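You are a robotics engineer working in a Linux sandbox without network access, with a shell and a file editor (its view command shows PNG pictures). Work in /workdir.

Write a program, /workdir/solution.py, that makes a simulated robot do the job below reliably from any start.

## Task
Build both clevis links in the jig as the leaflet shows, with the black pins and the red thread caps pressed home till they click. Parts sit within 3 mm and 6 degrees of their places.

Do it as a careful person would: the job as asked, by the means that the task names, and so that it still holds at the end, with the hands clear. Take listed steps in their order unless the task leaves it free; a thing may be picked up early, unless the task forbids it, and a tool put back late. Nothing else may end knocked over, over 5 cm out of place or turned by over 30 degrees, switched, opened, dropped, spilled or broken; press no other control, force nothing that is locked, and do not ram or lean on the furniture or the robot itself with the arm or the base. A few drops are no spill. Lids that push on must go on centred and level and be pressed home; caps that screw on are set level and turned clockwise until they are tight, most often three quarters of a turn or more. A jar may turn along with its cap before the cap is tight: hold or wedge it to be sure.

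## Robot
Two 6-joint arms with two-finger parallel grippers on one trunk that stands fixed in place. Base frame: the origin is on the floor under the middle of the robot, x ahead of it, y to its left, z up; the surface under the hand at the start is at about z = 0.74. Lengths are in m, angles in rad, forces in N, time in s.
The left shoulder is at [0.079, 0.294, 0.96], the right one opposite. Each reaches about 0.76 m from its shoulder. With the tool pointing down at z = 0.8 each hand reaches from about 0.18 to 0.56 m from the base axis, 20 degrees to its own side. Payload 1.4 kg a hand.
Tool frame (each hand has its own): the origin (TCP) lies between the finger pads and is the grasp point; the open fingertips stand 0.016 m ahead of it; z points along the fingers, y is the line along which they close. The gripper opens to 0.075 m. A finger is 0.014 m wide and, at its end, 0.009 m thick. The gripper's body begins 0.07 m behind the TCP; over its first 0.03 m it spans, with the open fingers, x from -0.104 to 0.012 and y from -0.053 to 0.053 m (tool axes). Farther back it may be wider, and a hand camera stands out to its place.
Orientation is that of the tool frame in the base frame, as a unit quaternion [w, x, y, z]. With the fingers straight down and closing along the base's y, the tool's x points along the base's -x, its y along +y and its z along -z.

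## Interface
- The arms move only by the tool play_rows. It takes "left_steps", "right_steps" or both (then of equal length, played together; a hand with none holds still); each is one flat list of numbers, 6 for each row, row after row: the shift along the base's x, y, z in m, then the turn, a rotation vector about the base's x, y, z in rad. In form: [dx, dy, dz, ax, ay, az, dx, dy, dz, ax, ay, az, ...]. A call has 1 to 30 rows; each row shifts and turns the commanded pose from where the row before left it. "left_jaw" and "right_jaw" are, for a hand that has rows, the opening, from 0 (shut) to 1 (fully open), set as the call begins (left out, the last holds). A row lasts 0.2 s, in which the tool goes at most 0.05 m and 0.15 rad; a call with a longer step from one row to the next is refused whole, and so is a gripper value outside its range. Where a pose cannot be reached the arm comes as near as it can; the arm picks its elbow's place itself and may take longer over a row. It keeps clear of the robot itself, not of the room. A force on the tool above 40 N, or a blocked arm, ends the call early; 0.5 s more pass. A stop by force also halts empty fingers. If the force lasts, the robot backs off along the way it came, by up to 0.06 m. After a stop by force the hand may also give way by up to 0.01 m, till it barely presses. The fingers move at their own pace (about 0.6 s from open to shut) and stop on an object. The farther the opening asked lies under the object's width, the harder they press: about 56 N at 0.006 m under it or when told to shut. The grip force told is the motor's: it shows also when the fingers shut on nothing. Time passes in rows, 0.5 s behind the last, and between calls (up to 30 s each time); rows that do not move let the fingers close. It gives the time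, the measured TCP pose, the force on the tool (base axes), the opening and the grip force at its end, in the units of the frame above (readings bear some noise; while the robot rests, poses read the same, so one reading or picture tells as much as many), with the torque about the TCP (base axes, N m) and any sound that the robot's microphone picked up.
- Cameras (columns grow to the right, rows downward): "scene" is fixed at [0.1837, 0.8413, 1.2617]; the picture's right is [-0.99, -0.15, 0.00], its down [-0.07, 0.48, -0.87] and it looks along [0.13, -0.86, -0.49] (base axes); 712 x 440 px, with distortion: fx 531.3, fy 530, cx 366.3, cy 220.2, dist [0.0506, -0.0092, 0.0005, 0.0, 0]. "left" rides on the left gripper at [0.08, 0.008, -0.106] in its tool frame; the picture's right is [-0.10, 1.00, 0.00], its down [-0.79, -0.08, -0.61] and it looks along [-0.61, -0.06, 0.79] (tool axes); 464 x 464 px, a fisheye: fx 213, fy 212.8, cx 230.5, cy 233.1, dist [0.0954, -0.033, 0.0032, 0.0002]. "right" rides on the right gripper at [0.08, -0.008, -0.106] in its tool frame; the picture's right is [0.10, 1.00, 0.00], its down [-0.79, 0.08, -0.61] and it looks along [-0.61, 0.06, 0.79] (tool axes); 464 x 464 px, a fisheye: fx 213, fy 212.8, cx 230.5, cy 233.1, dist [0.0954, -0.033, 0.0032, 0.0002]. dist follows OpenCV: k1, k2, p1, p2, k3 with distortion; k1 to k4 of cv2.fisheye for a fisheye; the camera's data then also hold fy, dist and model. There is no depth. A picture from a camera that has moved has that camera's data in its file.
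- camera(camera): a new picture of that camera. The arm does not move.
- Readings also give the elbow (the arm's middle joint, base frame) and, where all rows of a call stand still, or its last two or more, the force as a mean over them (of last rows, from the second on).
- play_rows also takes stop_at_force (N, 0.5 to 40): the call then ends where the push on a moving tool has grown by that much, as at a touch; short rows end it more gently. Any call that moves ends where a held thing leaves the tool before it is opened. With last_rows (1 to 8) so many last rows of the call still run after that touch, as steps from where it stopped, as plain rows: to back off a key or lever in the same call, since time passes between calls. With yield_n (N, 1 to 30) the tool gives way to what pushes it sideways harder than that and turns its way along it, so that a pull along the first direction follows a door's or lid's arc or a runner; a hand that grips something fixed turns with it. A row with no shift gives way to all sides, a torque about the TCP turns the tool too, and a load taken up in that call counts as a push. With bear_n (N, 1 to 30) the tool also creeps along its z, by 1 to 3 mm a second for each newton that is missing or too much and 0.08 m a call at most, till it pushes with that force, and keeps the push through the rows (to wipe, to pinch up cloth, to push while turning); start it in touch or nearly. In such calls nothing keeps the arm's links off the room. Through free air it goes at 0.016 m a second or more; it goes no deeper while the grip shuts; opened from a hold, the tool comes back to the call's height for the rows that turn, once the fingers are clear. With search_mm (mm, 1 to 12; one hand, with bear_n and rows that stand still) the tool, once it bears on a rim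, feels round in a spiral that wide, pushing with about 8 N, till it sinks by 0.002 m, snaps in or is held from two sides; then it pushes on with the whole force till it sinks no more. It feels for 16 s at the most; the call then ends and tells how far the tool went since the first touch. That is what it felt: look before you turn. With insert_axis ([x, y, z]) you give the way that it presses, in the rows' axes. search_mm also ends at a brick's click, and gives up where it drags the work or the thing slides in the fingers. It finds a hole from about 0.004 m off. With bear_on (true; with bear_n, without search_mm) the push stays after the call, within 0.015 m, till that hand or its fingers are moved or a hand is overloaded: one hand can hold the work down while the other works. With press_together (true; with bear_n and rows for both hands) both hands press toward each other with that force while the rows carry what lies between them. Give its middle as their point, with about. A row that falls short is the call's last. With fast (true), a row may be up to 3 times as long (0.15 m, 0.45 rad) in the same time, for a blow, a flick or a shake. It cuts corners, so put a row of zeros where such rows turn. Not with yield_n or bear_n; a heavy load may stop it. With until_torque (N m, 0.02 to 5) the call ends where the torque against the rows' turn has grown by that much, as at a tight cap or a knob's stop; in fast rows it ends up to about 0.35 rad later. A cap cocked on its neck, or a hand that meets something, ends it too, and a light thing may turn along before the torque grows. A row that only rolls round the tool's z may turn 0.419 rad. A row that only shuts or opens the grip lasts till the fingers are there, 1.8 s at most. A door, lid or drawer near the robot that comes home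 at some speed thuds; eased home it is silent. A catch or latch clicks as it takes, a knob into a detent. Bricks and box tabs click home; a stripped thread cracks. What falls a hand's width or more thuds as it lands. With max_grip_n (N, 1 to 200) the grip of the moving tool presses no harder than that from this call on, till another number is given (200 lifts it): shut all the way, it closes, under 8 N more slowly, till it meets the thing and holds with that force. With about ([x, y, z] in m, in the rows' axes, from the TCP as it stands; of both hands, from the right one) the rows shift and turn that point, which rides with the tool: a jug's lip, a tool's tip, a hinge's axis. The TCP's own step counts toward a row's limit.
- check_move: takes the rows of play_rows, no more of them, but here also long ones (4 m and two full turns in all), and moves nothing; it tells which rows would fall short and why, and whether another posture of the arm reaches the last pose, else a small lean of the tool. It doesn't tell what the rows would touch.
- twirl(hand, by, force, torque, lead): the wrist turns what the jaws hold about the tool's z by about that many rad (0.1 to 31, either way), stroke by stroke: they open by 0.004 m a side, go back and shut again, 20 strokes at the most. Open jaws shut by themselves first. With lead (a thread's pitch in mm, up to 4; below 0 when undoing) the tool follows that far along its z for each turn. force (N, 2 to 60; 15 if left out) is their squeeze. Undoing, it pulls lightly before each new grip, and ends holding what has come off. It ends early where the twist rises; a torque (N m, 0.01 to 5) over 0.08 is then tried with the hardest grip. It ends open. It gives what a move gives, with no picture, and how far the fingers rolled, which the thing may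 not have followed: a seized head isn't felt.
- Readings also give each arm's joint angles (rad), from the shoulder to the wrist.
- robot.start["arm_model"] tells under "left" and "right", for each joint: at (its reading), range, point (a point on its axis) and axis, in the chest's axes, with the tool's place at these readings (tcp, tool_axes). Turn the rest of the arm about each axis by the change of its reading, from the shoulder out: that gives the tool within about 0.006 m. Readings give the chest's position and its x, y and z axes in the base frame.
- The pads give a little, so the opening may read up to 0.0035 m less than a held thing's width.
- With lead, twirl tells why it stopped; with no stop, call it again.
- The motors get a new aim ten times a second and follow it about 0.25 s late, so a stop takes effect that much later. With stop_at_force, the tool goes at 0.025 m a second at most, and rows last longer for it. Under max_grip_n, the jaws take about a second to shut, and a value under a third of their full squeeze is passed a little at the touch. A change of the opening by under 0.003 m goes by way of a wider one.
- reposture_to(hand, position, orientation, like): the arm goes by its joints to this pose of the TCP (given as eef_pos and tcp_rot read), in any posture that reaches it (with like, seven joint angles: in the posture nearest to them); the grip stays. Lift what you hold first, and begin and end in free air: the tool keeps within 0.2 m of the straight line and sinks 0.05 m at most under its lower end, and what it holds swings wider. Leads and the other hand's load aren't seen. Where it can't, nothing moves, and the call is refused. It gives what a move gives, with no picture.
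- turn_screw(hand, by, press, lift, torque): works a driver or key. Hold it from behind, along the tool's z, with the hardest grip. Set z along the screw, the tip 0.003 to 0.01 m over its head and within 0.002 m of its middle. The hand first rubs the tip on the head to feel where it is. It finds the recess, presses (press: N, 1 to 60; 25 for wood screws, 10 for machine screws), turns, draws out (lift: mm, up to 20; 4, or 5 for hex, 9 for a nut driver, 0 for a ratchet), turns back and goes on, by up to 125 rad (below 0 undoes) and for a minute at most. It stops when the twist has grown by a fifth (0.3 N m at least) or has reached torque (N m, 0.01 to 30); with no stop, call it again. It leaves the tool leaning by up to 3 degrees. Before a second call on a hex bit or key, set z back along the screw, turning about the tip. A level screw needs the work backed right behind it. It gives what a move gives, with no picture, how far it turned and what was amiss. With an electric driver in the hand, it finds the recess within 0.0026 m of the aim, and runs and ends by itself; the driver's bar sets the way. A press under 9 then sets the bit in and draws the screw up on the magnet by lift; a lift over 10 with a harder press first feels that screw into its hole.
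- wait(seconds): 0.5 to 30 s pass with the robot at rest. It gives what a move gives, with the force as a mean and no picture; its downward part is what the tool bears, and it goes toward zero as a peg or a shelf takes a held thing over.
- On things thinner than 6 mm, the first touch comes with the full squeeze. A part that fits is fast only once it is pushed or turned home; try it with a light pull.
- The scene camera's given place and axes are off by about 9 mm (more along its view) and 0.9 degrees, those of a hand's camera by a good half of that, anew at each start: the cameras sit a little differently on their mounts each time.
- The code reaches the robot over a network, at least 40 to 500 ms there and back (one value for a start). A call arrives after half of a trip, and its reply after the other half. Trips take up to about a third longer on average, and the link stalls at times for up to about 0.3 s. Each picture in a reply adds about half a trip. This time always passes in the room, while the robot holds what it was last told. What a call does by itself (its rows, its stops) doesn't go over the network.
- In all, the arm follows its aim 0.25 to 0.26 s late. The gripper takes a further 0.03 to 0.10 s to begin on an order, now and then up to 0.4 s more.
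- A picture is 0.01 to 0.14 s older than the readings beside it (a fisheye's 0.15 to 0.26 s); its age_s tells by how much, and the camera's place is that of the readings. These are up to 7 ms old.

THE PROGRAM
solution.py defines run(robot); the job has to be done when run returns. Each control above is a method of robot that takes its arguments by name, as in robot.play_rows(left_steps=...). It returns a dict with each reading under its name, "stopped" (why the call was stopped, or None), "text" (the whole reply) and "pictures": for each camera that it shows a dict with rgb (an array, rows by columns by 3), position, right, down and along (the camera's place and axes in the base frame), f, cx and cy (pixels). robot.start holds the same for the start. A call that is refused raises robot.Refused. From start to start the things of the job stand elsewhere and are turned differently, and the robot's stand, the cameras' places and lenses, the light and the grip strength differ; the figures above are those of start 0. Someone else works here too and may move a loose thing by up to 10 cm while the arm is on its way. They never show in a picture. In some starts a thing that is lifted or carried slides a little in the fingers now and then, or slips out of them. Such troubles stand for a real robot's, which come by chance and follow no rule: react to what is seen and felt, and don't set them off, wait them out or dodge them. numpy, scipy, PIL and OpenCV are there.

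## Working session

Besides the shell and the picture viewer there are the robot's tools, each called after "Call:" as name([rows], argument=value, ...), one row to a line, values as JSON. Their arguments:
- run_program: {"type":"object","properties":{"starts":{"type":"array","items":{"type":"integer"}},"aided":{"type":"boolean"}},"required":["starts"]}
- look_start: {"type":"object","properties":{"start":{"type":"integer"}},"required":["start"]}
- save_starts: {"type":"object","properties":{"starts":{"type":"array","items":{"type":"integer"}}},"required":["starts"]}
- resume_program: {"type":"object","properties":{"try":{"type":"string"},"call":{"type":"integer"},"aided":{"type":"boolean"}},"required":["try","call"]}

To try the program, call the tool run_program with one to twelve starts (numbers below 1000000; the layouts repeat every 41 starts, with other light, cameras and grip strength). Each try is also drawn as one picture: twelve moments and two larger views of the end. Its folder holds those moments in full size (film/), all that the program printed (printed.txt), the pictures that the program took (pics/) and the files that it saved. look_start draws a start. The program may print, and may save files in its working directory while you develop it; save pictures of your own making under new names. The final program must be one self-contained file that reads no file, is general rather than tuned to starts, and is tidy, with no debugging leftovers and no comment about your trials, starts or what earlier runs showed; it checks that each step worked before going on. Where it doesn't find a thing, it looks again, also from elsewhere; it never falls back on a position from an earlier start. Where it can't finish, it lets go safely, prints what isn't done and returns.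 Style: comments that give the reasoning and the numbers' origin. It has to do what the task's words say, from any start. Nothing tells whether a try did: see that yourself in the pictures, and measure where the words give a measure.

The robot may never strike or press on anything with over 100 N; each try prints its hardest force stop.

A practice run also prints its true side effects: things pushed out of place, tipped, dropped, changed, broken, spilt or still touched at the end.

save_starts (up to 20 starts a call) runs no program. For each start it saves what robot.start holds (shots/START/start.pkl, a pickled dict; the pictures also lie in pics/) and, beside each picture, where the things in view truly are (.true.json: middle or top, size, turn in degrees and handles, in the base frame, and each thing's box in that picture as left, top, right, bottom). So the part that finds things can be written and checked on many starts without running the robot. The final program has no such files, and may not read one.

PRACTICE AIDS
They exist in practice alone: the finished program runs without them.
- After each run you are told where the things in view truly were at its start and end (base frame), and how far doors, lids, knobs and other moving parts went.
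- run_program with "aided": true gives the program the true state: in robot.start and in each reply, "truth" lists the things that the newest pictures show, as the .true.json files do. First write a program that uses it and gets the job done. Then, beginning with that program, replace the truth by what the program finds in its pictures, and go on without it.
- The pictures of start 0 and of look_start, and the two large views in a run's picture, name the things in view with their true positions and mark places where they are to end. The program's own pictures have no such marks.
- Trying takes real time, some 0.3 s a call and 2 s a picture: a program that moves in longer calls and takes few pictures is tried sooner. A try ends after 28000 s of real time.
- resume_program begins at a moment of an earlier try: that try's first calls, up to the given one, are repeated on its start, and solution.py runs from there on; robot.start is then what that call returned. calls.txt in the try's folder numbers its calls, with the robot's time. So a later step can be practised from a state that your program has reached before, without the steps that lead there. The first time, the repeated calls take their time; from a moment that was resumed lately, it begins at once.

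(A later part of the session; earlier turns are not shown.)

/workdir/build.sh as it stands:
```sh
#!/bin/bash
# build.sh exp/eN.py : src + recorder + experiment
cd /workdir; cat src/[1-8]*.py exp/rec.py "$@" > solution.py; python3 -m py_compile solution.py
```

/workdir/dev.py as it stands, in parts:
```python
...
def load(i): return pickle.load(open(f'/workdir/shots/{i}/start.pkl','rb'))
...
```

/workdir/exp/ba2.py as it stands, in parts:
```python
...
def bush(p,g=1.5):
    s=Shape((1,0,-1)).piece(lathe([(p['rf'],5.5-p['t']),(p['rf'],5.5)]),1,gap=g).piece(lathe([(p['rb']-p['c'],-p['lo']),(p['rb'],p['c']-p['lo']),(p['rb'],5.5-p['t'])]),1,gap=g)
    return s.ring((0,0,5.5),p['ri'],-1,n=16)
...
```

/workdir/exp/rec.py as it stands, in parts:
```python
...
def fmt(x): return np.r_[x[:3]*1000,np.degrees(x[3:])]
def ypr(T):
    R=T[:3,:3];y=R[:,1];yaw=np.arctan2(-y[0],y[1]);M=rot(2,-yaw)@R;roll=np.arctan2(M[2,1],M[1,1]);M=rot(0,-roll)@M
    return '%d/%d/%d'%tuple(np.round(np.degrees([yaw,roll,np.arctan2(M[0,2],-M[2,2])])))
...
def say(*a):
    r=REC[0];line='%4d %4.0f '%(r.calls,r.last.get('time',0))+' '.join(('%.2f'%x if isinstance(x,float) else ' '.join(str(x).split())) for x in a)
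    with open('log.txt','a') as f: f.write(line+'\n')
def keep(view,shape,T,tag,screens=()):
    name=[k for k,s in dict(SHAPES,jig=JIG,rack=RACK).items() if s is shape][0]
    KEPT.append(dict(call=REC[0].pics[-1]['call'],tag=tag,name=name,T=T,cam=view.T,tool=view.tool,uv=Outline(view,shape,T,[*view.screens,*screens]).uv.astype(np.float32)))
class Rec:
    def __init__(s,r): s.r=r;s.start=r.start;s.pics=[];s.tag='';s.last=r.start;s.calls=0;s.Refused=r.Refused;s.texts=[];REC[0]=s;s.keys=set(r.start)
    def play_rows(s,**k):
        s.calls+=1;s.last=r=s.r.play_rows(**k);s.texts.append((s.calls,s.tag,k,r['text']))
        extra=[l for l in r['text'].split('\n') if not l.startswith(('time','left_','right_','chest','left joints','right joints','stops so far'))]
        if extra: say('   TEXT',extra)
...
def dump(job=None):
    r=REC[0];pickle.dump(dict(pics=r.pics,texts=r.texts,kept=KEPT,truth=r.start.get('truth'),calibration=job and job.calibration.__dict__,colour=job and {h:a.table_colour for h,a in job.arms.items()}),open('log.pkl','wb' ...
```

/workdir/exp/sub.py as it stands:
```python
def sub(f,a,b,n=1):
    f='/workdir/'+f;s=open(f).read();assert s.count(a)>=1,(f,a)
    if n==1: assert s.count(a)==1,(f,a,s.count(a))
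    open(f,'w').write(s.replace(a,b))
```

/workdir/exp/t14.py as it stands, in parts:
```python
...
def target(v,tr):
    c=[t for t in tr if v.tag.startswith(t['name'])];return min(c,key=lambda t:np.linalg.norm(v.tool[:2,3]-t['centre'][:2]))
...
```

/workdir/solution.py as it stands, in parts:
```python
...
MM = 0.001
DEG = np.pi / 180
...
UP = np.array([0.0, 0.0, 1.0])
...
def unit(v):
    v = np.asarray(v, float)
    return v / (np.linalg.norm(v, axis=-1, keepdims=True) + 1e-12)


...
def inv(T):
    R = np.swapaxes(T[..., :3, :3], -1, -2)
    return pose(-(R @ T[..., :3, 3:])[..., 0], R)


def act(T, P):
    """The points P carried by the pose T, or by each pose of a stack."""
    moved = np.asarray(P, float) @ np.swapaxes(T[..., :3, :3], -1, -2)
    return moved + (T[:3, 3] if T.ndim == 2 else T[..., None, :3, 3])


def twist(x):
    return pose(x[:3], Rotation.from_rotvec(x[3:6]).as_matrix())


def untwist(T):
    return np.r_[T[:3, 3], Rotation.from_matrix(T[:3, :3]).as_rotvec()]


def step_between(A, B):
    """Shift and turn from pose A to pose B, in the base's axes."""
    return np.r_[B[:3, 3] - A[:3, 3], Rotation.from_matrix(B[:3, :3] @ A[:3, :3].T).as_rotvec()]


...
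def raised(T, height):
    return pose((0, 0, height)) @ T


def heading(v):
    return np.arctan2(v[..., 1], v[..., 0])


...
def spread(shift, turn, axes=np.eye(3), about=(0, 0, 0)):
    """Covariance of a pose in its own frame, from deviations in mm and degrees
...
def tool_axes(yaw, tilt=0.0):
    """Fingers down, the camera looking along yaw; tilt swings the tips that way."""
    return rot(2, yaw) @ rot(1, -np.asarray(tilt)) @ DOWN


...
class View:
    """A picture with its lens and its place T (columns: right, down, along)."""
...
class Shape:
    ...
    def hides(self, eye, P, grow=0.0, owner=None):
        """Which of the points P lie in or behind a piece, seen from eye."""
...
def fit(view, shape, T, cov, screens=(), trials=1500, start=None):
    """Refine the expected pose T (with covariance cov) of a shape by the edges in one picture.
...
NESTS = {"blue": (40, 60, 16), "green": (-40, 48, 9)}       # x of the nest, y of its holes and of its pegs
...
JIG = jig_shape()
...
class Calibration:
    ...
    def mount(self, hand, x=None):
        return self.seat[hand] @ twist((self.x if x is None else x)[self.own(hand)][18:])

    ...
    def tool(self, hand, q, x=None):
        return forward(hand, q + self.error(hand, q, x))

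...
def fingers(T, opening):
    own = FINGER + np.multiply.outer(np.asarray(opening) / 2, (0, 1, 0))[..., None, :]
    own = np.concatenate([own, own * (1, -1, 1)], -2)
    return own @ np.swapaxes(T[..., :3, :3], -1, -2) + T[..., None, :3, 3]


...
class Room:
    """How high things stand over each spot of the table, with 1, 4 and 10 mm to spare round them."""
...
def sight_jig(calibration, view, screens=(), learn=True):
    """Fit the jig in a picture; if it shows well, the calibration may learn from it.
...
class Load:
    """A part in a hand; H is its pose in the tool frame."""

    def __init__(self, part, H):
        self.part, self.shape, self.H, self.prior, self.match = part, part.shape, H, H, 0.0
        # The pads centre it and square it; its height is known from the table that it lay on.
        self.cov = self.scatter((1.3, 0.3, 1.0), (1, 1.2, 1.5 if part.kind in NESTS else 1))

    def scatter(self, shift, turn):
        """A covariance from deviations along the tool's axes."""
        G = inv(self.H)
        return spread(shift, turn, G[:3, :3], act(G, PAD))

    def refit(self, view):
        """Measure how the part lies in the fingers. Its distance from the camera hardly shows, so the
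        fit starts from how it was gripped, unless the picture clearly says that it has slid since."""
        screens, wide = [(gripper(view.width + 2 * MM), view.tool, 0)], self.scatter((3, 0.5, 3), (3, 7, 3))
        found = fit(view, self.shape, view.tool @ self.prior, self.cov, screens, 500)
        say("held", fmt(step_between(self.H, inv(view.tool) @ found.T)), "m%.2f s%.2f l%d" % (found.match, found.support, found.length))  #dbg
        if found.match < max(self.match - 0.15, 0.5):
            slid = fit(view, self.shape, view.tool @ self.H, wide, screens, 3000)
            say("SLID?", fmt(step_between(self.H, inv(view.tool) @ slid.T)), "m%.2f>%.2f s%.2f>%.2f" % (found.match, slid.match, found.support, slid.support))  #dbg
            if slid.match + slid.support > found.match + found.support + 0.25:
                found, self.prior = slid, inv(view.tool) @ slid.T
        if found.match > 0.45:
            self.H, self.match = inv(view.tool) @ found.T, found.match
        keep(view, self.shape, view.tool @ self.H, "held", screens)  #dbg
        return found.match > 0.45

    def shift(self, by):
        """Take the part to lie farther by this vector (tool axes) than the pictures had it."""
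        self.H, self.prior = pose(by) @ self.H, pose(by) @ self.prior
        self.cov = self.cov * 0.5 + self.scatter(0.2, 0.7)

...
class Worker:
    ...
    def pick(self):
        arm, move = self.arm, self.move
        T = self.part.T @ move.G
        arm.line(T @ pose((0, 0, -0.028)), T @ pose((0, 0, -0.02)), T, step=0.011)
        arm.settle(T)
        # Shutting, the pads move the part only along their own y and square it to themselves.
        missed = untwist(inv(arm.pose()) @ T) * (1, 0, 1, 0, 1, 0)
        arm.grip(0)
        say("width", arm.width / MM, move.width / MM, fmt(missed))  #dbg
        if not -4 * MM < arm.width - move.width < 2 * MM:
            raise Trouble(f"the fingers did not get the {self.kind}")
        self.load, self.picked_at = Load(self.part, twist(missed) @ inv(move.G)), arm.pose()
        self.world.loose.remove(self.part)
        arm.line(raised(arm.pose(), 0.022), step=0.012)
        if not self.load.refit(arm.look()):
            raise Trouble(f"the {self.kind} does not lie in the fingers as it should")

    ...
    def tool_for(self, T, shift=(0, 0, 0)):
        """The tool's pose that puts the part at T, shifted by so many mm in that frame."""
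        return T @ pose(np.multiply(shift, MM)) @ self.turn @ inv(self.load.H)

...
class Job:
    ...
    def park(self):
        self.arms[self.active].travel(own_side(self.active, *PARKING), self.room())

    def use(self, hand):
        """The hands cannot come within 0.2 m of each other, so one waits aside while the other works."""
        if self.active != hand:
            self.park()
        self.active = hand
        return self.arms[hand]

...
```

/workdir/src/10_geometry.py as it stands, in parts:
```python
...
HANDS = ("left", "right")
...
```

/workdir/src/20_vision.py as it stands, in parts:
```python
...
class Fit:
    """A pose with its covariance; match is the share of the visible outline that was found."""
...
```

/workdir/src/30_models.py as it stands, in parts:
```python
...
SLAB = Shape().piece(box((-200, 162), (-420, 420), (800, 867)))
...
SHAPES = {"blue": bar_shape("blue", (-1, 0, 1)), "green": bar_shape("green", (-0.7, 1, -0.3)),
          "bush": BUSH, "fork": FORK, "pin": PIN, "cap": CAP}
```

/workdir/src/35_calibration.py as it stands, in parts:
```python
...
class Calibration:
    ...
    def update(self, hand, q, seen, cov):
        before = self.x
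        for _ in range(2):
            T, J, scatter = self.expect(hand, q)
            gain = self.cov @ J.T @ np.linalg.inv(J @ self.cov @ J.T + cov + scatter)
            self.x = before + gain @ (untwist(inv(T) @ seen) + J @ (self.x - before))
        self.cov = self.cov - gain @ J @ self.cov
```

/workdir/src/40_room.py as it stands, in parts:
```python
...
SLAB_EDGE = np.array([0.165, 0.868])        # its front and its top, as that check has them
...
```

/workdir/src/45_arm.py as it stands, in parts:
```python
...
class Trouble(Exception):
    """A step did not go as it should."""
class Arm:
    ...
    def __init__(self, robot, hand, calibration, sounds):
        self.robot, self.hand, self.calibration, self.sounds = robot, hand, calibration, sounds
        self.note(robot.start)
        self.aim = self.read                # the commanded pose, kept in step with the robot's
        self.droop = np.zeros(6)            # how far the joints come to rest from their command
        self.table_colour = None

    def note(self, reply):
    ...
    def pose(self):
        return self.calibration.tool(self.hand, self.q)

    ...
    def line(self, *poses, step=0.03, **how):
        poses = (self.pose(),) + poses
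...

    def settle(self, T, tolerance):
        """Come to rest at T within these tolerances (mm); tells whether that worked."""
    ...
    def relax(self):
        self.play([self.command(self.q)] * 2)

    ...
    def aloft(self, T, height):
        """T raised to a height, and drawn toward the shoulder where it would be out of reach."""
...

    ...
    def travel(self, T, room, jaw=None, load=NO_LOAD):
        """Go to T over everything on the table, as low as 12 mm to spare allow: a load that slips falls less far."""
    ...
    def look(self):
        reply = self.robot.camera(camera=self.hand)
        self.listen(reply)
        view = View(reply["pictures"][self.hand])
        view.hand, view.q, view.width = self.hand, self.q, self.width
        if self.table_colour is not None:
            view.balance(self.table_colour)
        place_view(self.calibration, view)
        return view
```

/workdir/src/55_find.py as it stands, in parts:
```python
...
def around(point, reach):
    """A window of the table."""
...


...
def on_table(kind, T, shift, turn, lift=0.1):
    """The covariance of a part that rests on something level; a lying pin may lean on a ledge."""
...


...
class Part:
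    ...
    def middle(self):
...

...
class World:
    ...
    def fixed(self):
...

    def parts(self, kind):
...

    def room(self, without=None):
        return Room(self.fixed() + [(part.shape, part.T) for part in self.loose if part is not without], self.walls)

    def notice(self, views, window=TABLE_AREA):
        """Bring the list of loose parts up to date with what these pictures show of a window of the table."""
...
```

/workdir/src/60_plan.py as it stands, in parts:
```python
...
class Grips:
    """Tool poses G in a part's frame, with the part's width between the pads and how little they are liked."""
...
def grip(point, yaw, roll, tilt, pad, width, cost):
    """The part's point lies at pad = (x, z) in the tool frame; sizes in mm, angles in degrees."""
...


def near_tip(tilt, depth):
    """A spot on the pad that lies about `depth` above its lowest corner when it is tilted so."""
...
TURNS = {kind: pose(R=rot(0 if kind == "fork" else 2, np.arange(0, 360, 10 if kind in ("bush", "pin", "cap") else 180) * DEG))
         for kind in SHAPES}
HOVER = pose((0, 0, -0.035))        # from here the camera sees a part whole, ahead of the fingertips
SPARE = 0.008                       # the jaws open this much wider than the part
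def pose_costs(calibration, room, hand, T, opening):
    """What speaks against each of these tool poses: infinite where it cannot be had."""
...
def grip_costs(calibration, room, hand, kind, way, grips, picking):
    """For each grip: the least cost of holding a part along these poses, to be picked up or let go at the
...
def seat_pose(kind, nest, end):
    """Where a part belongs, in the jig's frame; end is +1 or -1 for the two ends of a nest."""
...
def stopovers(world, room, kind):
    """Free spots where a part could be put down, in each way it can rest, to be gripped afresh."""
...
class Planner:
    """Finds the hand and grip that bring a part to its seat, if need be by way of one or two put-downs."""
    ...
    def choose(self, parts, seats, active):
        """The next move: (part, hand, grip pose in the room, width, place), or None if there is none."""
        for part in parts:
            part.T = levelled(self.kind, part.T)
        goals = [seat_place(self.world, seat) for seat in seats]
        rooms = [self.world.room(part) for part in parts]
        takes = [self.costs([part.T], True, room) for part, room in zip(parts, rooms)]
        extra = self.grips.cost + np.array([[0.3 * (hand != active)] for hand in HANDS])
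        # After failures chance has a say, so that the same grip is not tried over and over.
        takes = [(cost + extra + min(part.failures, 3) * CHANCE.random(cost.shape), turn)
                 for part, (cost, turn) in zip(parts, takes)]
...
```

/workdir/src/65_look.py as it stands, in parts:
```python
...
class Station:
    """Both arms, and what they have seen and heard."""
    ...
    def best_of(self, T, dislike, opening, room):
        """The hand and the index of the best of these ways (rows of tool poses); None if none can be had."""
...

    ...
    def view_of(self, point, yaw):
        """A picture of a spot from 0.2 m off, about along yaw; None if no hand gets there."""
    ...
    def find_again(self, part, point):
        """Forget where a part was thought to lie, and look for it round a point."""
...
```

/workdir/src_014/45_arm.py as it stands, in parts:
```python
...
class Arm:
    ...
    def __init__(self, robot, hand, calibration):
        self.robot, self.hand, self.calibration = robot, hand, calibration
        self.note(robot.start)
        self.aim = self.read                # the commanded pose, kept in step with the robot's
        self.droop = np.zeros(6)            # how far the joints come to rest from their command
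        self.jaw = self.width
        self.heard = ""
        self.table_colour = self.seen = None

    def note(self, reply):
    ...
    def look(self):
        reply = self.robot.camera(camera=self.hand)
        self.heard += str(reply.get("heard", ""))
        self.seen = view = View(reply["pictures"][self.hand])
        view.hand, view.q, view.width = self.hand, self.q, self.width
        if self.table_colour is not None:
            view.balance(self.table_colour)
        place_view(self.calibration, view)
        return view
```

```bash
cd /workdir; cat > src/70_skills.py <<'E'


# ---------------------------------------------------------------- picking a part up and putting it down

PAD = np.array([0, 0, 11 * MM])             # where the pads hold, in the tool frame


class Load:
    """A part in a hand; H is its pose in the tool frame."""

    def __init__(self, part, H, tool):
        self.shape, self.H, self.prior, self.match = part.shape, H, H, 0.0
        # The pads centre it and square it. How high it lay is known least well.
        level = tool[:3, :3].T @ np.c_[unit(np.cross(tool[:3, 1], UP)), tool[:3, 1], UP]
        self.cov = (spread((0.9, 0.3, 1.2), 0, H[:3, :3].T @ level)
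                    + self.scatter(0, (1, 1.2, 1.5 if part.kind in NESTS else 1)))

    def scatter(self, shift, turn):
        """A covariance from deviations along the tool's axes."""
        G = inv(self.H)
        return spread(shift, turn, G[:3, :3], act(G, PAD))

    def refit(self, view):
        """Measure how the part lies in the fingers; False if it should show but does not. Its distance from
        the camera hardly shows, so the fit starts from how it was gripped, unless it has clearly slid since."""
        if SLAB.hides(view.T[:3, 3], act(view.tool, [PAD]), 8 * MM)[0]:
            return True
        found = fit(view, self.shape, view.tool @ self.prior, self.cov, trials=500)
        say("held", fmt(step_between(self.H, inv(view.tool) @ found.T)), "m%.2f s%.2f l%d" % (found.match, found.support, found.length))  #dbg
        if found.match < max(self.match - 0.15, 0.6):
            slid = fit(view, self.shape, view.tool @ self.H, self.scatter((3, 0.5, 3), (3, 7, 3)), trials=3000)
            say("SLID?", fmt(step_between(self.H, inv(view.tool) @ slid.T)), "m%.2f>%.2f s%.2f>%.2f" % (found.match, slid.match, found.support, slid.support))  #dbg
            if slid.match + slid.support > found.match + found.support + 0.25:
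                found, self.prior = slid, inv(view.tool) @ slid.T
        if found.match > 0.45:
            self.H, self.match = inv(view.tool) @ found.T, found.match
        keep(view, self.shape, view.tool @ self.H, "held")  #dbg
        return found.match > 0.45

    def shift(self, by):
        """Take the part to lie farther by this vector (tool axes) than the pictures had it."""
        self.H, self.prior = pose(by) @ self.H, pose(by) @ self.prior

    def points(self):
        return act(self.H, np.vstack(self.shape.corners)[::3])


class Carrier:
    """One arm moving one part."""

    def __init__(self, station, move):
        self.station, self.world, self.move = station, station.world, move
        self.part, self.kind = move.part, move.part.kind
        self.arm = station.use(move.hand)
        self.load = self.picked_at = self.turn = None

    def approach(self):
        """Go up to the part; returns its pose as the hand sees it, or None if the plan no longer holds."""
        arm, world, move, part = self.arm, self.world, self.move, self.part
        opening, planned = move.width + SPARE, part.T
        # A look from higher up, clear of the slab, tells where on the table it and its neighbours lie now.
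        high = raised(part.T @ move.G @ HOVER, 0.05)
        high[0, 3] += max(0, SLAB_EDGE[0] + 0.015 - act(high, (0.08, 0, -0.106))[0])
        arm.travel(arm.aloft(high, 0), world.room(), opening)
        view = arm.look()
        world.notice([view], around(part.middle(), 0.06))
        keep(view, part.shape, part.T, "hover")  #dbg
        say("first", fmt(step_between(planned, part.T)), part.seen_in is view)  #dbg
        if part not in world.loose or part.seen_in is not view:
            return None
        T, room = part.T @ move.G, world.room(part)
        if not np.isfinite(pose_costs(world.calibration, room, arm.hand, raised(T, 3 * MM)[None], opening)[0]):
            return None
        # A second look from close by tells where it lies from the fingers.
        arm.line(raised(T @ HOVER, 0.025), T @ HOVER, step=0.02)
        view, around_it = arm.look(), [(shape, at, 0) for shape, at in world.things(part)[1:]]
        found = fit(view, part.shape, part.T, on_table(self.kind, part.T, 1.4, 2, lift=1), around_it, 600)
        keep(view, part.shape, found.T, "hover")  #dbg
        say("hover", fmt(step_between(part.T, found.T)), "m%.2f s%.2f l%d" % (found.match, found.support, found.length))  #dbg
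        return found.T if found.match > 0.6 else part.T

    def pick(self, seen):
        arm, move, part = self.arm, self.move, self.part
        T = seen @ move.G
        arm.line(T @ pose((0, 0, -0.028)), T @ pose((0, 0, -0.02)), T, step=0.011)
        if not arm.settle(T, (1.5, 1.5, 1)):
            raise Trouble(f"the fingers do not get down to the {self.kind}")
        # Shutting, the pads move the part only along their own y and square it to themselves.
        missed = untwist(inv(arm.pose()) @ T) * (1, 0, 1, 0, 1, 0)
        arm.grip(0)
        say("width", arm.width / MM, move.width / MM, fmt(missed))  #dbg
        if not -4 * MM < arm.width - move.width < 2 * MM:
            raise Trouble(f"the fingers did not get the {self.kind}")
        self.load, self.picked_at = Load(part, twist(missed) @ inv(move.G), T), arm.pose()
        self.world.loose.remove(part)
        free = pose(part.way_out) @ arm.pose()
        arm.line(free, raised(free, 0.022), step=0.005 if part.way_out.any() else 0.012)
        if not self.load.refit(arm.look()):
            raise Trouble(f"the {self.kind} does not lie in the fingers as it should")

    def holding(self):
        return self.load is not None and self.arm.width > 5 * MM

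    def tool_for(self, T, shift=(0, 0, 0)):
        """The tool's pose that puts the part at T, shifted by so many mm in that frame."""
        return T @ pose(np.multiply(shift, MM)) @ self.turn @ inv(self.load.H)

    def cost_of(self, place, room):
        """The cost of bringing the part there as it is held now, and the best turn of it."""
        grips = Grips([(inv(self.load.H), self.move.width, 0)])
        cost, turn = grip_costs(self.world.calibration, room, self.arm.hand, self.kind, place.way, grips, False)
        return cost[0], turn[0] if np.isfinite(cost[0]) else self.move.turn

    def carry(self, place):
        """Take the part to the start of its way in."""
        room = self.world.room()
        self.turn = TURNS[self.kind][self.cost_of(place, room)[1]]
        self.arm.travel(self.tool_for(place.way[0]), room, load=self.load.points())

    def let_go(self):
        self.arm.grip(self.move.width + SPARE)
        self.part.T, self.load = self.arm.pose() @ self.load.H, None
        self.arm.line(raised(self.arm.pose(), 0.02), step=0.01)

    def set_down(self, tool, T):
        """Lower the part until it rests at T, and leave it there; tool is the tool's pose for that."""
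        self.arm.line(raised(tool, 4 * MM), step=0.008, learn=0.5)
        self.arm.line(raised(tool, -2 * MM), step=0.003, learn=0)
        self.arm.relax()
        self.let_go()
        self.part.T, self.part.way_out = T, np.zeros(3)
        self.world.loose.append(self.part)

    def put_down(self, place):
        self.carry(place)
        self.load.refit(self.arm.look())
        self.set_down(self.tool_for(place.way[-1]), place.way[-1] @ self.turn)

    def put_back(self):
        """Lay the part where it came from, or on a free spot if it came out of its seat."""
        room = self.world.room()
        if self.part.way_out.any():
            self.put_down(min(stopovers(self.world, room, self.kind), key=lambda place: self.cost_of(place, room)[0]))
        else:
            self.arm.travel(raised(self.picked_at, 0.02), room, load=self.load.points())
            self.set_down(self.picked_at, self.part.T)

    def withdraw(self):
        """Open the empty fingers and draw them up."""
        arm, self.load = self.arm, None
        arm.grip(max(arm.width + 0.004, self.move.width + SPARE))
        arm.line(raised(arm.pose(), 0.025), step=0.012)
E
cat > src/75_fit.py <<'E'


# ---------------------------------------------------------------- fitting a part to its seat
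# A fork goes in along its -x, all other parts along their -z. Sizes are in mm.

# How far a part is from its seat when its leading end meets the peg, the rails, the hole or the stud.
MOUTH = {"blue": 9.3, "green": 9.3, "bush": 9.4, "fork": 46.0, "pin": 29.7, "cap": 20.0}
# Where its other end lies, on which the shut fingers can push, and the forces (N) to try in turn.
# About 5 N make a pin or a cap click; more than 12 N sideways would bend the wrist too far.
PUSHING = {"blue": (4.5, (6,)), "green": (4.5, (6,)), "bush": (5.5, (6,)), "fork": (57.5, (2,)),
           "pin": (21.2, (6, 12, 20)), "cap": (10.9, (5, 8, 11))}
CLICKING = ("pin", "cap")
FINGER_END = 6.0        # the thickness of a finger where it pushes sideways


def base_of(seat):
    """The seat of the part that this one goes into or onto."""
    kind, nest, end = seat
    return {"bush": (nest, nest, 0), "pin": ("fork", nest, end), "cap": ("fork", nest, end)}.get(kind)


class Fitter(Carrier):
    """One arm bringing one part to its seat; target is that seat's pose as the last picture had it."""

    def __init__(self, station, move):
        super().__init__(station, move)
        self.seat, self.out = move.goal.seat, np.eye(3)[0 if self.kind == "fork" else 2]
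        self.view = self.jig = self.target = None
        self.left_at = MOUTH[self.kind]         # how far from its seat it may be once it is let go

    # ---- looking

    def sight(self, view, learn=False):
        """Measure the part and its seat in the same picture, so that the arm's errors cancel."""
        world, base, jig = self.world, base_of(self.seat), self.world.calibration.jig()
        screens = {seat: (part.shape, jig @ part.T, 1.5 * MM) for seat, part in world.seated.items()}
        if self.load:
            if not self.holding():
                raise Trouble(f"the {self.kind} has slipped out")
            self.load.refit(view)
        screens[self.seat] = self.part.shape, view.tool @ self.load.H if self.load else self.part.T, 1.5 * MM
        found = sight_jig(world.calibration, view, screens.values(), learn)
        say("jig m%.2f l%d" % (found.match, found.length), fmt(step_between(world.calibration.jig(), found.T)), np.sqrt(np.diag(found.cov)[:3]) / MM)  #dbg
        self.view, self.jig = view, world.calibration.jig() if view.jig is None else view.jig
        keep(view, JIG, self.jig, "jig", screens.values())  #dbg
        self.target = self.jig @ seat_pose(*self.seat)
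        if base:
            # A bar has about a degree of play on its pegs; a fork slides between its rails until it is pinned.
            part, slides = world.seated[base], self.kind == "pin" and self.load is not None
            play = spread((1.0 if slides else 0.4, 0.5, 0.2), (0.2, 0.2, 1.5 if self.kind == "cap" else 0.8))
            others = [screen for seat, screen in screens.items() if seat != base]
            found = fit(view, part.shape, self.jig @ seat_pose(*base), play, others, 500)
            say("base m%.2f l%d" % (found.match, found.length), fmt(untwist(inv(self.jig @ seat_pose(*base)) @ found.T)))  #dbg
            keep(view, part.shape, found.T, "base", others)  #dbg
            if found.match > 0.5 and found.length > 80:
                part.T = inv(self.jig) @ found.T
            self.target = self.jig @ part.T @ inv(seat_pose(*base)) @ seat_pose(*self.seat)

    def offset(self):
        """Where the held part is, in mm from its seat."""
        return (inv(self.target) @ self.arm.pose() @ self.load.H)[:3, 3] / MM

    def inspect(self, view):
        """How far out of its seat the part that was let go lies; None if it does not lie on its way in."""
        self.sight(view)
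        free = spread((3, 1, 0.4), (1, 0.5, 1.5)) if self.kind == "fork" else spread((0.5, 0.5, 2.5), 1.5)
        others = [(part.shape, raised(self.jig @ part.T, -2 * MM), 0) for part in self.world.seated.values()]
        fits = [fit(view, self.part.shape, self.target @ pose(self.out * far * MM), free, others, 600)
                for far in np.arange(0, self.left_at + 3, 8)]
        found = max(fits, key=lambda found: found.match + found.support)
        say("SEATED m%.2f s%.2f l%d" % (found.match, found.support, found.length), fmt(untwist(inv(self.target) @ found.T)), np.array([f.match + f.support for f in fits]))  #dbg
        keep(view, self.part.shape, found.T, "seated", others)  #dbg
        if found.match > 0.55:
            self.part.T = found.T
            return (inv(self.target) @ found.T)[:3, 3] @ self.out / MM

    def clicked(self):
        """The catch snaps as it takes, and pops if it is pulled out again."""
        return self.kind in CLICKING and self.station.sounds[-1:] in (["snap"], ["click"])

    # ---- with the part in the fingers

    def line_up(self, shift, tolerance):
        """Bring the part to its seat, shifted so, till a picture shows it there within the tolerances."""
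        for _ in range(4):
            self.arm.line(self.tool_for(self.target, shift), step=0.006, learn=0.5, shake=True)
            self.sight(self.arm.look())
            say("line_up", self.offset() - shift, fmt(step_between(self.tool_for(self.target, shift), self.arm.pose()))[3:])  #dbg
            if np.linalg.norm((self.offset() - shift) / tolerance) < 1:
                break

    def advance(self, shift):
        """Move slowly where the part may touch: the soft arm pushes with under 1 N for each mm held back."""
        self.arm.line(self.tool_for(self.target, shift), step=0.0025, learn=0)
        say("advance", np.array(shift), self.offset(), self.station.sounds)  #dbg
        return self.offset()

    def press(self, tool, point, forces):
        """Press toward the seat with growing force, until a click."""
        for force in forces:
            if not self.clicked():
                self.arm.press(tool, -self.target[:3, :3] @ self.out * force, point)
                say("press", force, fmt(step_between(tool, self.arm.pose())), self.station.sounds)  #dbg
        self.arm.relax()

    def enter(self):
        """Get the part's leading end onto the pegs or the stud, or into the hole.

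        The chamfers catch it from about a millimetre off. Pictures tell its place well but for its distance
        from the camera, so each miss is used to weigh how much farther it may truly be."""
        mouth, farther, taken = MOUTH[self.kind], np.linspace(-6, 6, 25), 0
        odds = (1 + (farther / 2) ** 2) ** -1.5
        for count, aside in enumerate((0, 0, 0, 0.7, -0.7, 0, 0.7, -0.7, 1.3, -1.3)):
            own = unit(self.load.H[:3, 3] - self.world.calibration.mount(self.arm.hand)[:3, 3])
            ray = self.target[:3, :3].T @ self.arm.pose()[:3, :3] @ own
            aim = aside * unit(np.cross(ray, UP)) + mouth * UP
            self.line_up(aim + 3.5 * UP, (0.8, 0.8, 2.5))
            at = self.advance(aim - 8 * UP)
            if self.kind in CLICKING and at[2] < mouth - 3:
                # A pin that is through the fork's upper ear draws the fork into line with the bush.
                self.target = self.jig @ seat_pose(*self.seat) if self.kind == "pin" else self.target
                at = self.advance((mouth - 16) * UP)
            if at[2] < mouth - (9 if self.kind in CLICKING else 3):
                return
            miss = at - (mouth - 0.5) * UP + np.outer(farther - taken, ray)
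            odds *= 1 - 0.85 * np.exp(-(miss[:, :2] ** 2).sum(1) / 2)
            if count < 2 and at[2] > mouth - 4:
                odds *= 0.15 + np.exp(-miss[:, 2] ** 2 / 4)       # it stands on the rim, whose place is known
            best = farther[np.convolve(odds, np.ones(3), "same").argmax()]
            say("BLOCKED", at, ray, best)  #dbg
            self.advance(at * (1, 1, 0) + (mouth + 4) * UP)
            self.load.shift(own * (best - taken) * MM)
            taken = best
        raise Trouble(f"the {self.kind} does not go in")

    def drop_in(self):
        """A bar or a bush: the fingertips meet the work first, and it falls the last bit."""
        self.enter()
        self.press(self.tool_for(self.target), self.load.H[:3, 3], (2,))

    def snap_in(self):
        self.enter()
        for _ in range(3):
            if self.offset()[2] > 5 and not self.clicked():
                self.advance((0, 0, max(2, self.offset()[2] - 12)))
        self.press(self.tool_for(self.target), self.load.H[:3, 3], (5, 8, 11))

    def lay_in(self):
        """A fork is set on the plate with just its round nose between the rails, which then guide it. Held, it
        would jam on the bar as the wrist bends, so it is let go before that and pushed the rest of the way."""
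        self.line_up((43, 0, 3.5), (2, 1.3, 2))
        self.advance((43, 0, 0))
        if self.move.width < 0.05:      # else a finger is in front of its nose
            self.advance((28, 0, 0))
        self.left_at = self.offset()[0]
        self.advance((self.left_at, 0, -2))
        self.arm.relax()

    def fit_in(self):
        self.carry(self.move.place)
        self.sight(self.arm.look(), learn=True)
        self.station.sounds.clear()
        {"fork": self.lay_in, "pin": self.snap_in, "cap": self.snap_in}.get(self.kind, self.drop_in)()
        self.let_go()

    def back_out(self):
        """Draw the held part out the way it went in."""
        far = MOUTH[self.kind] + 4 - self.offset() @ self.out
        self.arm.line(pose(self.target[:3, :3] @ self.out * max(far, 0) * MM) @ self.arm.pose(), step=0.005, learn=0)

    # ---- with the part let go

    def pushing_grips(self):
        """Poses of the tool in the seat's frame, its shut fingers on the seated part's end, with their point
        of touch and lean. Parts that lie level are pushed with the outside of a finger, the others with the tips."""
        end, outward = self.out * PUSHING[self.kind][0] * MM, self.target[:3, :3] @ self.out
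        level = abs(outward[2]) < 0.5
        yaws = heading(outward) + np.array([90, -90]) * DEG if level else np.arange(-120, 121, 15) * DEG
        for yaw, tilt in product(yaws, (-30, -25, -18, -10, 0, 10, 20)):
            R = tool_axes(yaw, tilt * DEG)
            x, z = near_tip(tilt, 7 * level)
            touch = np.array([x, -np.sign(R[:, 1] @ outward) * FINGER_END * level, z]) * MM
            yield inv(self.target) @ pose(act(self.target, end) - R @ touch, R), touch, abs(tilt)

    def push(self):
        """Push the part home with shut fingers."""
        G, touch, lean = (np.array(column) for column in zip(*self.pushing_grips()))
        opening = {"bush": 0.011, "fork": 0, "cap": 0}.get(self.kind, 0.005)
        back, near = (pose(self.out * far * MM) for far in (self.left_at + 6, 2))
        ways = np.stack([self.target @ back @ G, self.target @ near @ G], 1)
        # Where loose parts leave no room at all, they have to be brushed aside.
        best = (self.station.best_of(ways, lean / 20, opening, self.world.room())
                or self.station.best_of(ways, lean / 20, opening, Room(self.world.fixed(), self.world.walls)))
        if not best:
            raise Trouble(f"no hand gets behind the {self.kind}")
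        self.arm, G, touch = self.station.use(best[0]), G[best[1]], touch[best[1]]
        say("PUSH", best[0], ypr(self.target @ G), self.left_at)  #dbg
        room = Room(self.world.things() + [(self.part.shape, self.part.T)], self.world.walls)
        self.arm.travel(raised(self.target @ back @ G, 0.018 * (opening == 0)), room, opening)
        self.sight(self.arm.look())
        self.arm.line(self.target @ back @ G, step=0.006, learn=0.5, shake=True)
        self.arm.settle(self.target @ back @ G, (2, 2, 1.5))
        self.arm.line(self.target @ G, step=0.004, learn=0)
        self.press(self.target @ G, touch, PUSHING[self.kind][1])
        keep(self.arm.look(), self.part.shape, self.target, "pushed")  #dbg
        clear = self.target @ pose(self.out * 0.008) @ inv(self.target) @ self.arm.pose()
        self.arm.line(clear, raised(clear, 0.02), step=0.008, learn=0)

    def is_home(self):
        """Pins and caps are home when they have clicked; the others when a picture shows them there."""
        if self.kind in CLICKING:
            return self.clicked()
        far = self.inspect(self.arm.look())
        return far is not None and far < 1.8

    def finish(self):
        """See the part home. If that fails, it counts as loose again."""
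        world, part = self.world, self.part
        home = self.kind != "fork" and self.is_home()
        for _ in range(2):
            if not home:
                self.push()
                home = self.is_home()
        far = None
        for yaw in (0, 1, -1):
            view = not home and far is None and self.station.view_of(self.target[:3, 3], yaw)
            if view:
                self.arm, far = self.station.arms[view.hand], self.inspect(view)
                home = far is not None and far < 2.2 and self.kind not in CLICKING
        if home:
            say("HOME", self.seat)  #dbg
            part.T = seat_pose(*self.seat)
            world.seated[self.seat] = part
        elif far is None:
            self.station.find_again(part, self.target[:3, 3])
        else:
            say("STUCK", self.seat, far)  #dbg
            part.way_out = self.target[:3, :3] @ self.out * max(MOUTH[self.kind] + 2 - far, 1) * MM
            part.failures += 1
            world.loose.append(part)
E
cat > src/80_job.py <<'E'


# ---------------------------------------------------------------- the whole job

ORDER = ("blue", "green", "bush", "fork", "pin", "cap")         # the leaflet's steps
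NAMES = {"blue": "bar", "green": "bar", "bush": "bush", "fork": "fork", "pin": "lock pin", "cap": "thread cap"}


def seats_of(kind):
    return [(kind, kind, 0)] if kind in NESTS else [(kind, nest, end) for nest in NESTS for end in (1, -1)]


def step_before(seat):
    kind, nest, end = seat
    return None if kind in NESTS else (nest, nest, 0) if kind == "bush" else (ORDER[ORDER.index(kind) - 1], nest, end)


def persist(action, *arguments):
    """An arm that was stopped has backed off by itself, so what it was doing is worth trying again."""
    for last in (False, False, True):
        try:
            return action(*arguments)
        except Trouble as trouble:
            say("TROUBLE again", trouble)  #dbg
            if last:
                raise


class Job:
    def __init__(self, robot):
        self.station, self.fitter = Station(robot), None

    def clear_hand(self):
        """Leave the fingers empty and clear; tells whether they still had the part, which is then laid down."""
        fitter = self.fitter
        fitter.arm.relax()
        if not fitter.holding():
            fitter.withdraw()
            return False
        if fitter.target is not None:
            fitter.back_out()
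            fitter.target = None
        fitter.put_back()
        return True

    def make(self, move):
        """Make one move of one part, and tidy up if it goes wrong."""
        station, part = self.station, move.part
        self.fitter = fitter = persist(Fitter, station, move)
        try:
            seen = fitter.approach()
            if seen is None:
                say("REPLAN")  #dbg
                part.failures += 0.5
                if part.seen_in is not fitter.arm.seen:
                    station.find_again(part, part.middle())
                return
            fitter.pick(seen)
            if not move.place.seat:
                fitter.put_down(move.place)
                return
            fitter.fit_in()
        except Trouble as trouble:
            say("TROUBLE", trouble)  #dbg
            where, carried = fitter.arm.pose()[:3, 3], part not in station.world.loose
            if persist(self.clear_hand) or fitter.target is None:
                persist(station.find_again, part, part.middle() if part in station.world.loose or not carried else where)
                return
        persist(fitter.finish)

    def fill(self, kind):
        """Seat all parts of one kind."""
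        station, world, yaws = self.station, self.station.world, [-0.3, 0.9, -1.1]
        for _ in range(5 * len(seats_of(kind)) + 6):
            seats = [seat for seat in seats_of(kind)
                     if seat not in world.seated and step_before(seat) in (None, *world.seated)]
            if not seats or not yaws:
                return
            move = Planner(world, kind).choose(world.parts(kind), seats, station.active)
            if move:
                say("MOVE", move.goal.seat, move.hand, "cost %.1f w%.0f" % (move.cost, move.width / MM), move.part.T[:3, 3], ypr(move.part.T @ move.G), "direct" if move.place.seat else "via %s" % move.place.way[-1][:3, 3])  #dbg
                self.make(move)
                continue
            say("NO MOVE", kind, seats, [part.T[:3] for part in world.parts(kind)])  #dbg
            # Parts for which there is no move may have been seen wrongly.
            doubtful = [part for part in world.parts(kind) if part.failures < 3]
            for part in doubtful:
                persist(station.find_again, part, part.middle())
            if not doubtful and not persist(station.search_table, kind, yaws[0]):
                yaws.pop(0)

    def build(self):
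        persist(self.station.look_round)
        for kind in ORDER:
            self.fill(kind)

    def leave(self):
        """Let go of whatever is still held, and take the working hand out of the way."""
        if self.fitter and self.fitter.load:
            persist(self.clear_hand)
        persist(self.station.park)

    def undone(self):
        seated = self.station.world.seated if self.station.world else {}
        return [seat for kind in ORDER for seat in seats_of(kind) if seat not in seated]
E
python3 - <<'E'
exec(open('/workdir/exp/sub.py').read())
f='src/55_find.py'
sub(f,'''    def room(self, without=None):
        return Room(self.fixed() + [(part.shape, part.T) for part in self.loose if part is not without], self.walls)
''','''    def things(self, without=None):
        return self.fixed() + [(part.shape, part.T) for part in self.loose if part is not without]

    def room(self, without=None):
        return Room(self.things(without), self.walls)
''')
f='src/45_arm.py'
sub(f,'        self.table_colour = None\n','        self.table_colour = self.seen = None\n')
sub(f,'        view = View(reply','        self.seen = view = View(reply')
sub('src/60_plan.py','''        """The next move: (part, hand, grip pose in the room, width, place), or None if there is none."""
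''','''        """The next move, or None if there is none."""
        if not parts:
            return None
''')
f='exp/rec.py'
sub(f,'''    with open('log.txt','a') as f: f.write(line+'\\n')
''','''    with open('log.txt','a') as f: f.write(line+'\\n')
    if a[0] in('MOVE','NO MOVE') and JOB:
        W=JOB[0].station.world;SNAP.append(dict(call=r.calls,x=W.calibration.x.copy(),loose=[(p.kind,p.T.copy(),p.failures) for p in W.loose],seated={k:p.T.copy() for k,p in W.seated.items()}))
    if a[0] in('TROUBLE','TROUBLE again','STUCK','NO MOVE'): BAD.append(a[0]+' '+str(a[1])[:50])
    if a[0] in('MOVE','NO MOVE','search') and (len(BAD)>LIMIT[0] or r.last.get('time',0)>LIMIT[1]): raise Abort()
class Abort(Exception): pass
JOB=[];SNAP=[];BAD=[];LIMIT=[99,1e9]
''')
sub(f,'''calibration=job and job.calibration.__dict__,colour=job and {h:a.table_colour for h,a in job.arms.items()})''','''snap=SNAP,world=job and job.station.world and {k:job.station.world.__dict__[k] for k in('rack','table')},calibration=job and job.station.calibration.__dict__,colour=job and {h:a.table_colour for h,a in job.station.arms.items()})''')
E
cat > exp/e13.py <<'E'
def run(robot):
    robot=Rec(robot);job=Job(robot);t0=time.time();JOB.append(job);LIMIT[:]=5,1500
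    try: job.build()
    except Abort: print('ABORT')
    except Exception as e: say(traceback.format_exc()[-1200:]);print(repr(e)[:200])
    try: job.leave();job.station.view_of(job.station.calibration.jig()[:3,3],0);job.station.park()
    except Exception as e: print(repr(e)[:100])
    say('UNDONE',job.undone())
    dump(job);print('undone',len(job.undone()),'bad',len(BAD),'wall %.0f'%(time.time()-t0))
E
./build.sh exp/e13.py; cat exp/fake.py; python3 -m pyflakes solution.py 2>&1 | head
```

```text
class Fake:
    "ideal kinematic robot for dry runs"
    class Refused(Exception): pass
    def __init__(s,i):
        s.start=load(i);s.start['truth']=truth(i);s.T={h:toolT(s.start,h) for h in HANDS};s.w={h:.075 for h in HANDS};s.t=0;s.worst=9
    def play_rows(s,**k):
        for h in HANDS:
            if h+'_steps' in k:
                for r in np.reshape(k[h+'_steps'],(-1,6)):
                    assert np.linalg.norm(r[:3])<=.05 and np.linalg.norm(r[3:])<=.15
                    s.T[h]=stepped(s.T[h],r);s.t+=.2;s.worst=min(s.worst,inverse(h,s.T[h])[1])
                s.w[h]=k.get(h+'_jaw',s.w[h]/.075)*.075
        s.t+=.7;d=dict(text='',stopped=None)
        for h in HANDS: d.update({h+'_eef_pos':s.T[h][:3,3],h+'_tcp_rot':np.roll(Rotation.from_matrix(s.T[h][:3,:3]).as_quat(),1),h+'_gripper_width':s.w[h]})
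        return d
    def camera(s,camera): return dict(pictures=s.start['pictures'],truth=[])
python3.13: No module named pyflakes
```

```bash
cd /workdir; cat > exp/mock.py <<'E'
exec(open('/workdir/dev.py').read());exec(open('/workdir/exp/fake.py').read());exec(open('/workdir/exp/rec.py').read().split('REC=')[0])
st=int(sys.argv[1]);P=float(sys.argv[2]);rng=np.random.default_rng(st);CNT={}
def say(*a):
    CNT[a[0].split()[0]]=CNT.get(a[0].split()[0],0)+1
    if len(sys.argv)>3 and a[0] in('MOVE','PUSH','TROUBLE','NO MOVE','STUCK','TROUBLE again'): print(*a)
class F(Fake):
    def play_rows(s,**k):
        d=super().play_rows(**k);f=job.fitter
        for h in HANDS:
            if k.get(h+'_jaw')==0 and f and sys._getframe(3).f_code.co_name=='pick': s.w[h]=d[h+'_gripper_width']=f.move.width-.001
        if sys._getframe(3).f_code.co_name=='press' and rng.random()<.5-4*P: d['heard']='snap'
        if rng.random()<P: d['stopped']='mock'
        return d
r=F(st);job=Job(r);W=pickle.load(open('/workdir/exp/worlds.pkl','rb'))[st];W.hints={k:[] for k in SHAPES};S=job.station;S.world=W;S.calibration.__dict__.update(W.calibration.__dict__);W.calibration=S.calibration
W.loose=[Part(p.kind,p.T) for p in W.loose];TRUE=list(W.loose)
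S.look_round=lambda:S.park()
def fit(view,shape,T,cov,screens=(),trials=0): return Fit(T,cov,.9 if rng.random()>10*P else .1,300,.8)
def notice(views,window=None):
    for p in TRUE:
        if p not in W.loose and p not in W.seated.values() and not(job.fitter.load and job.fitter.part is p): W.loose.append(p)
    for p in W.loose: p.seen_in=views[0]
W.notice=notice
t0=time.time();job.build();job.leave();print(st,'undone',job.undone(),'sim %.0f cpu %.0f'%(r.t,time.time()-t0),CNT)
E
export OMP_NUM_THREADS=1; (python3 exp/mock.py 8 0 v 2>&1 | tail -32 | cut -c1-250 > /tmp/a.txt & python3 exp/mock.py 28 0.015 2>&1 | tail -12 | cut -c1-400 > /tmp/b.txt; wait); cat /tmp/a.txt /tmp/b.txt
```

```text
PUSH left -2/0/-10 27.733964470980126
MOVE ('pin', 'blue', -1) left cost 0.0 w17 [0.48 0.1  0.76] 30/0/0 direct
MOVE ('pin', 'blue', 1) left cost 0.1 w17 [0.49 0.04 0.76] 70/0/0 direct
MOVE ('pin', 'green', -1) right cost 0.3 w17 [ 0.36 -0.32  0.76] 60/0/0 direct
MOVE ('pin', 'green', 1) right cost 0.0 w17 [ 0.53 -0.27  0.76] -30/0/0 direct
MOVE ('cap', 'green', -1) right cost 2.0 w16 [ 0.44 -0.16  0.76] -4/0/12 direct
MOVE ('cap', 'blue', -1) right cost 2.0 w16 [ 0.44 -0.2   0.76] -3/0/12 direct
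MOVE ('cap', 'blue', 1) left cost 2.6 w16 [ 0.45 -0.12  0.76] -4/0/30 direct
TROUBLE again no hand gets behind the cap
TROUBLE again no hand gets behind the cap
TROUBLE again no hand gets behind the cap
Traceback (most recent call last):
  File "/workdir/exp/mock.py", line 23, in <module>
    t0=time.time();job.build();job.leave();print(st,'undone',job.undone(),'sim %.0f cpu %.0f'%(r.t,time.time()-t0),CNT)
                   ~~~~~~~~~^^
  File "/workdir/src/80_job.py", line 95, in build
    self.fill(kind)
    ~~~~~~~~~^^^^^^
  File "/workdir/src/80_job.py", line 82, in fill
    self.make(move)
    ~~~~~~~~~^^^^^^
  File "/workdir/src/80_job.py", line 69, in make
    persist(fitter.finish)
    ~~~~~~~^^^^^^^^^^^^^^^
  File "/workdir/src/80_job.py", line 22, in persist
    return action(*arguments)
  File "/workdir/src/75_fit.py", line 222, in finish
    self.push()
    ~~~~~~~~~^^
  File "/workdir/src/75_fit.py", line 195, in push
    raise Trouble(f"no hand gets behind the {self.kind}")
Trouble: no hand gets behind the cap
28 undone [] sim 712 cpu 26 {'MOVE': 20, 'first': 19, 'hover': 19, 'settle': 53, 'width': 18, 'held': 54, 'jig': 54, 'line_up': 18, 'advance': 38, 'press': 28, 'SEATED': 12, 'PUSH': 6, 'HOME': 18, 'base': 28, 'SLID?': 7, 'TROUBLE': 2, 'search': 2}
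```

```bash
cd /workdir; python3 - <<'E'
exec(open('/workdir/exp/sub.py').read())
sub('src/75_fit.py','(self.left_at + 6, 2))','(self.left_at + 6, 6))')
E
export OMP_NUM_THREADS=1; (python3 exp/mock.py 8 0 2>&1 | tail -12 | cut -c1-350 > /tmp/a.txt & python3 exp/mock.py 27 0.04 2>&1 | tail -12 | cut -c1-400 > /tmp/b.txt; wait); cat /tmp/a.txt /tmp/b.txt; ./build.sh exp/e13.py
```

```text
8 undone [] sim 661 cpu 24 {'MOVE': 18, 'first': 18, 'hover': 18, 'settle': 52, 'width': 18, 'held': 54, 'jig': 51, 'line_up': 18, 'advance': 38, 'press': 27, 'SEATED': 10, 'HOME': 18, 'base': 29, 'PUSH': 5}
  File "/workdir/src/75_fit.py", line 199, in push
    self.arm.travel(raised(self.target @ back @ G, 0.018 * (opening == 0)), room, opening)
    ~~~~~~~~~~~~~~~^^^^^^^^^^^^^^^^^^^^^^^^^^^^^^^^^^^^^^^^^^^^^^^^^^^^^^^^^^^^^^^^^^^^^^^
  File "/workdir/src/45_arm.py", line 161, in travel
    self.follow(path, jaw)
    ~~~~~~~~~~~^^^^^^^^^^^
  File "/workdir/src/45_arm.py", line 81, in follow
    self.play(commands + commands[-1:], jaw)
    ~~~~~~~~~^^^^^^^^^^^^^^^^^^^^^^^^^^^^^^^
  File "/workdir/src/45_arm.py", line 65, in play
    raise Trouble(f"the {self.hand} arm was stopped: {reply['stopped'] or reply['text'][:200]}")
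Trouble: the left arm was stopped: mock
```

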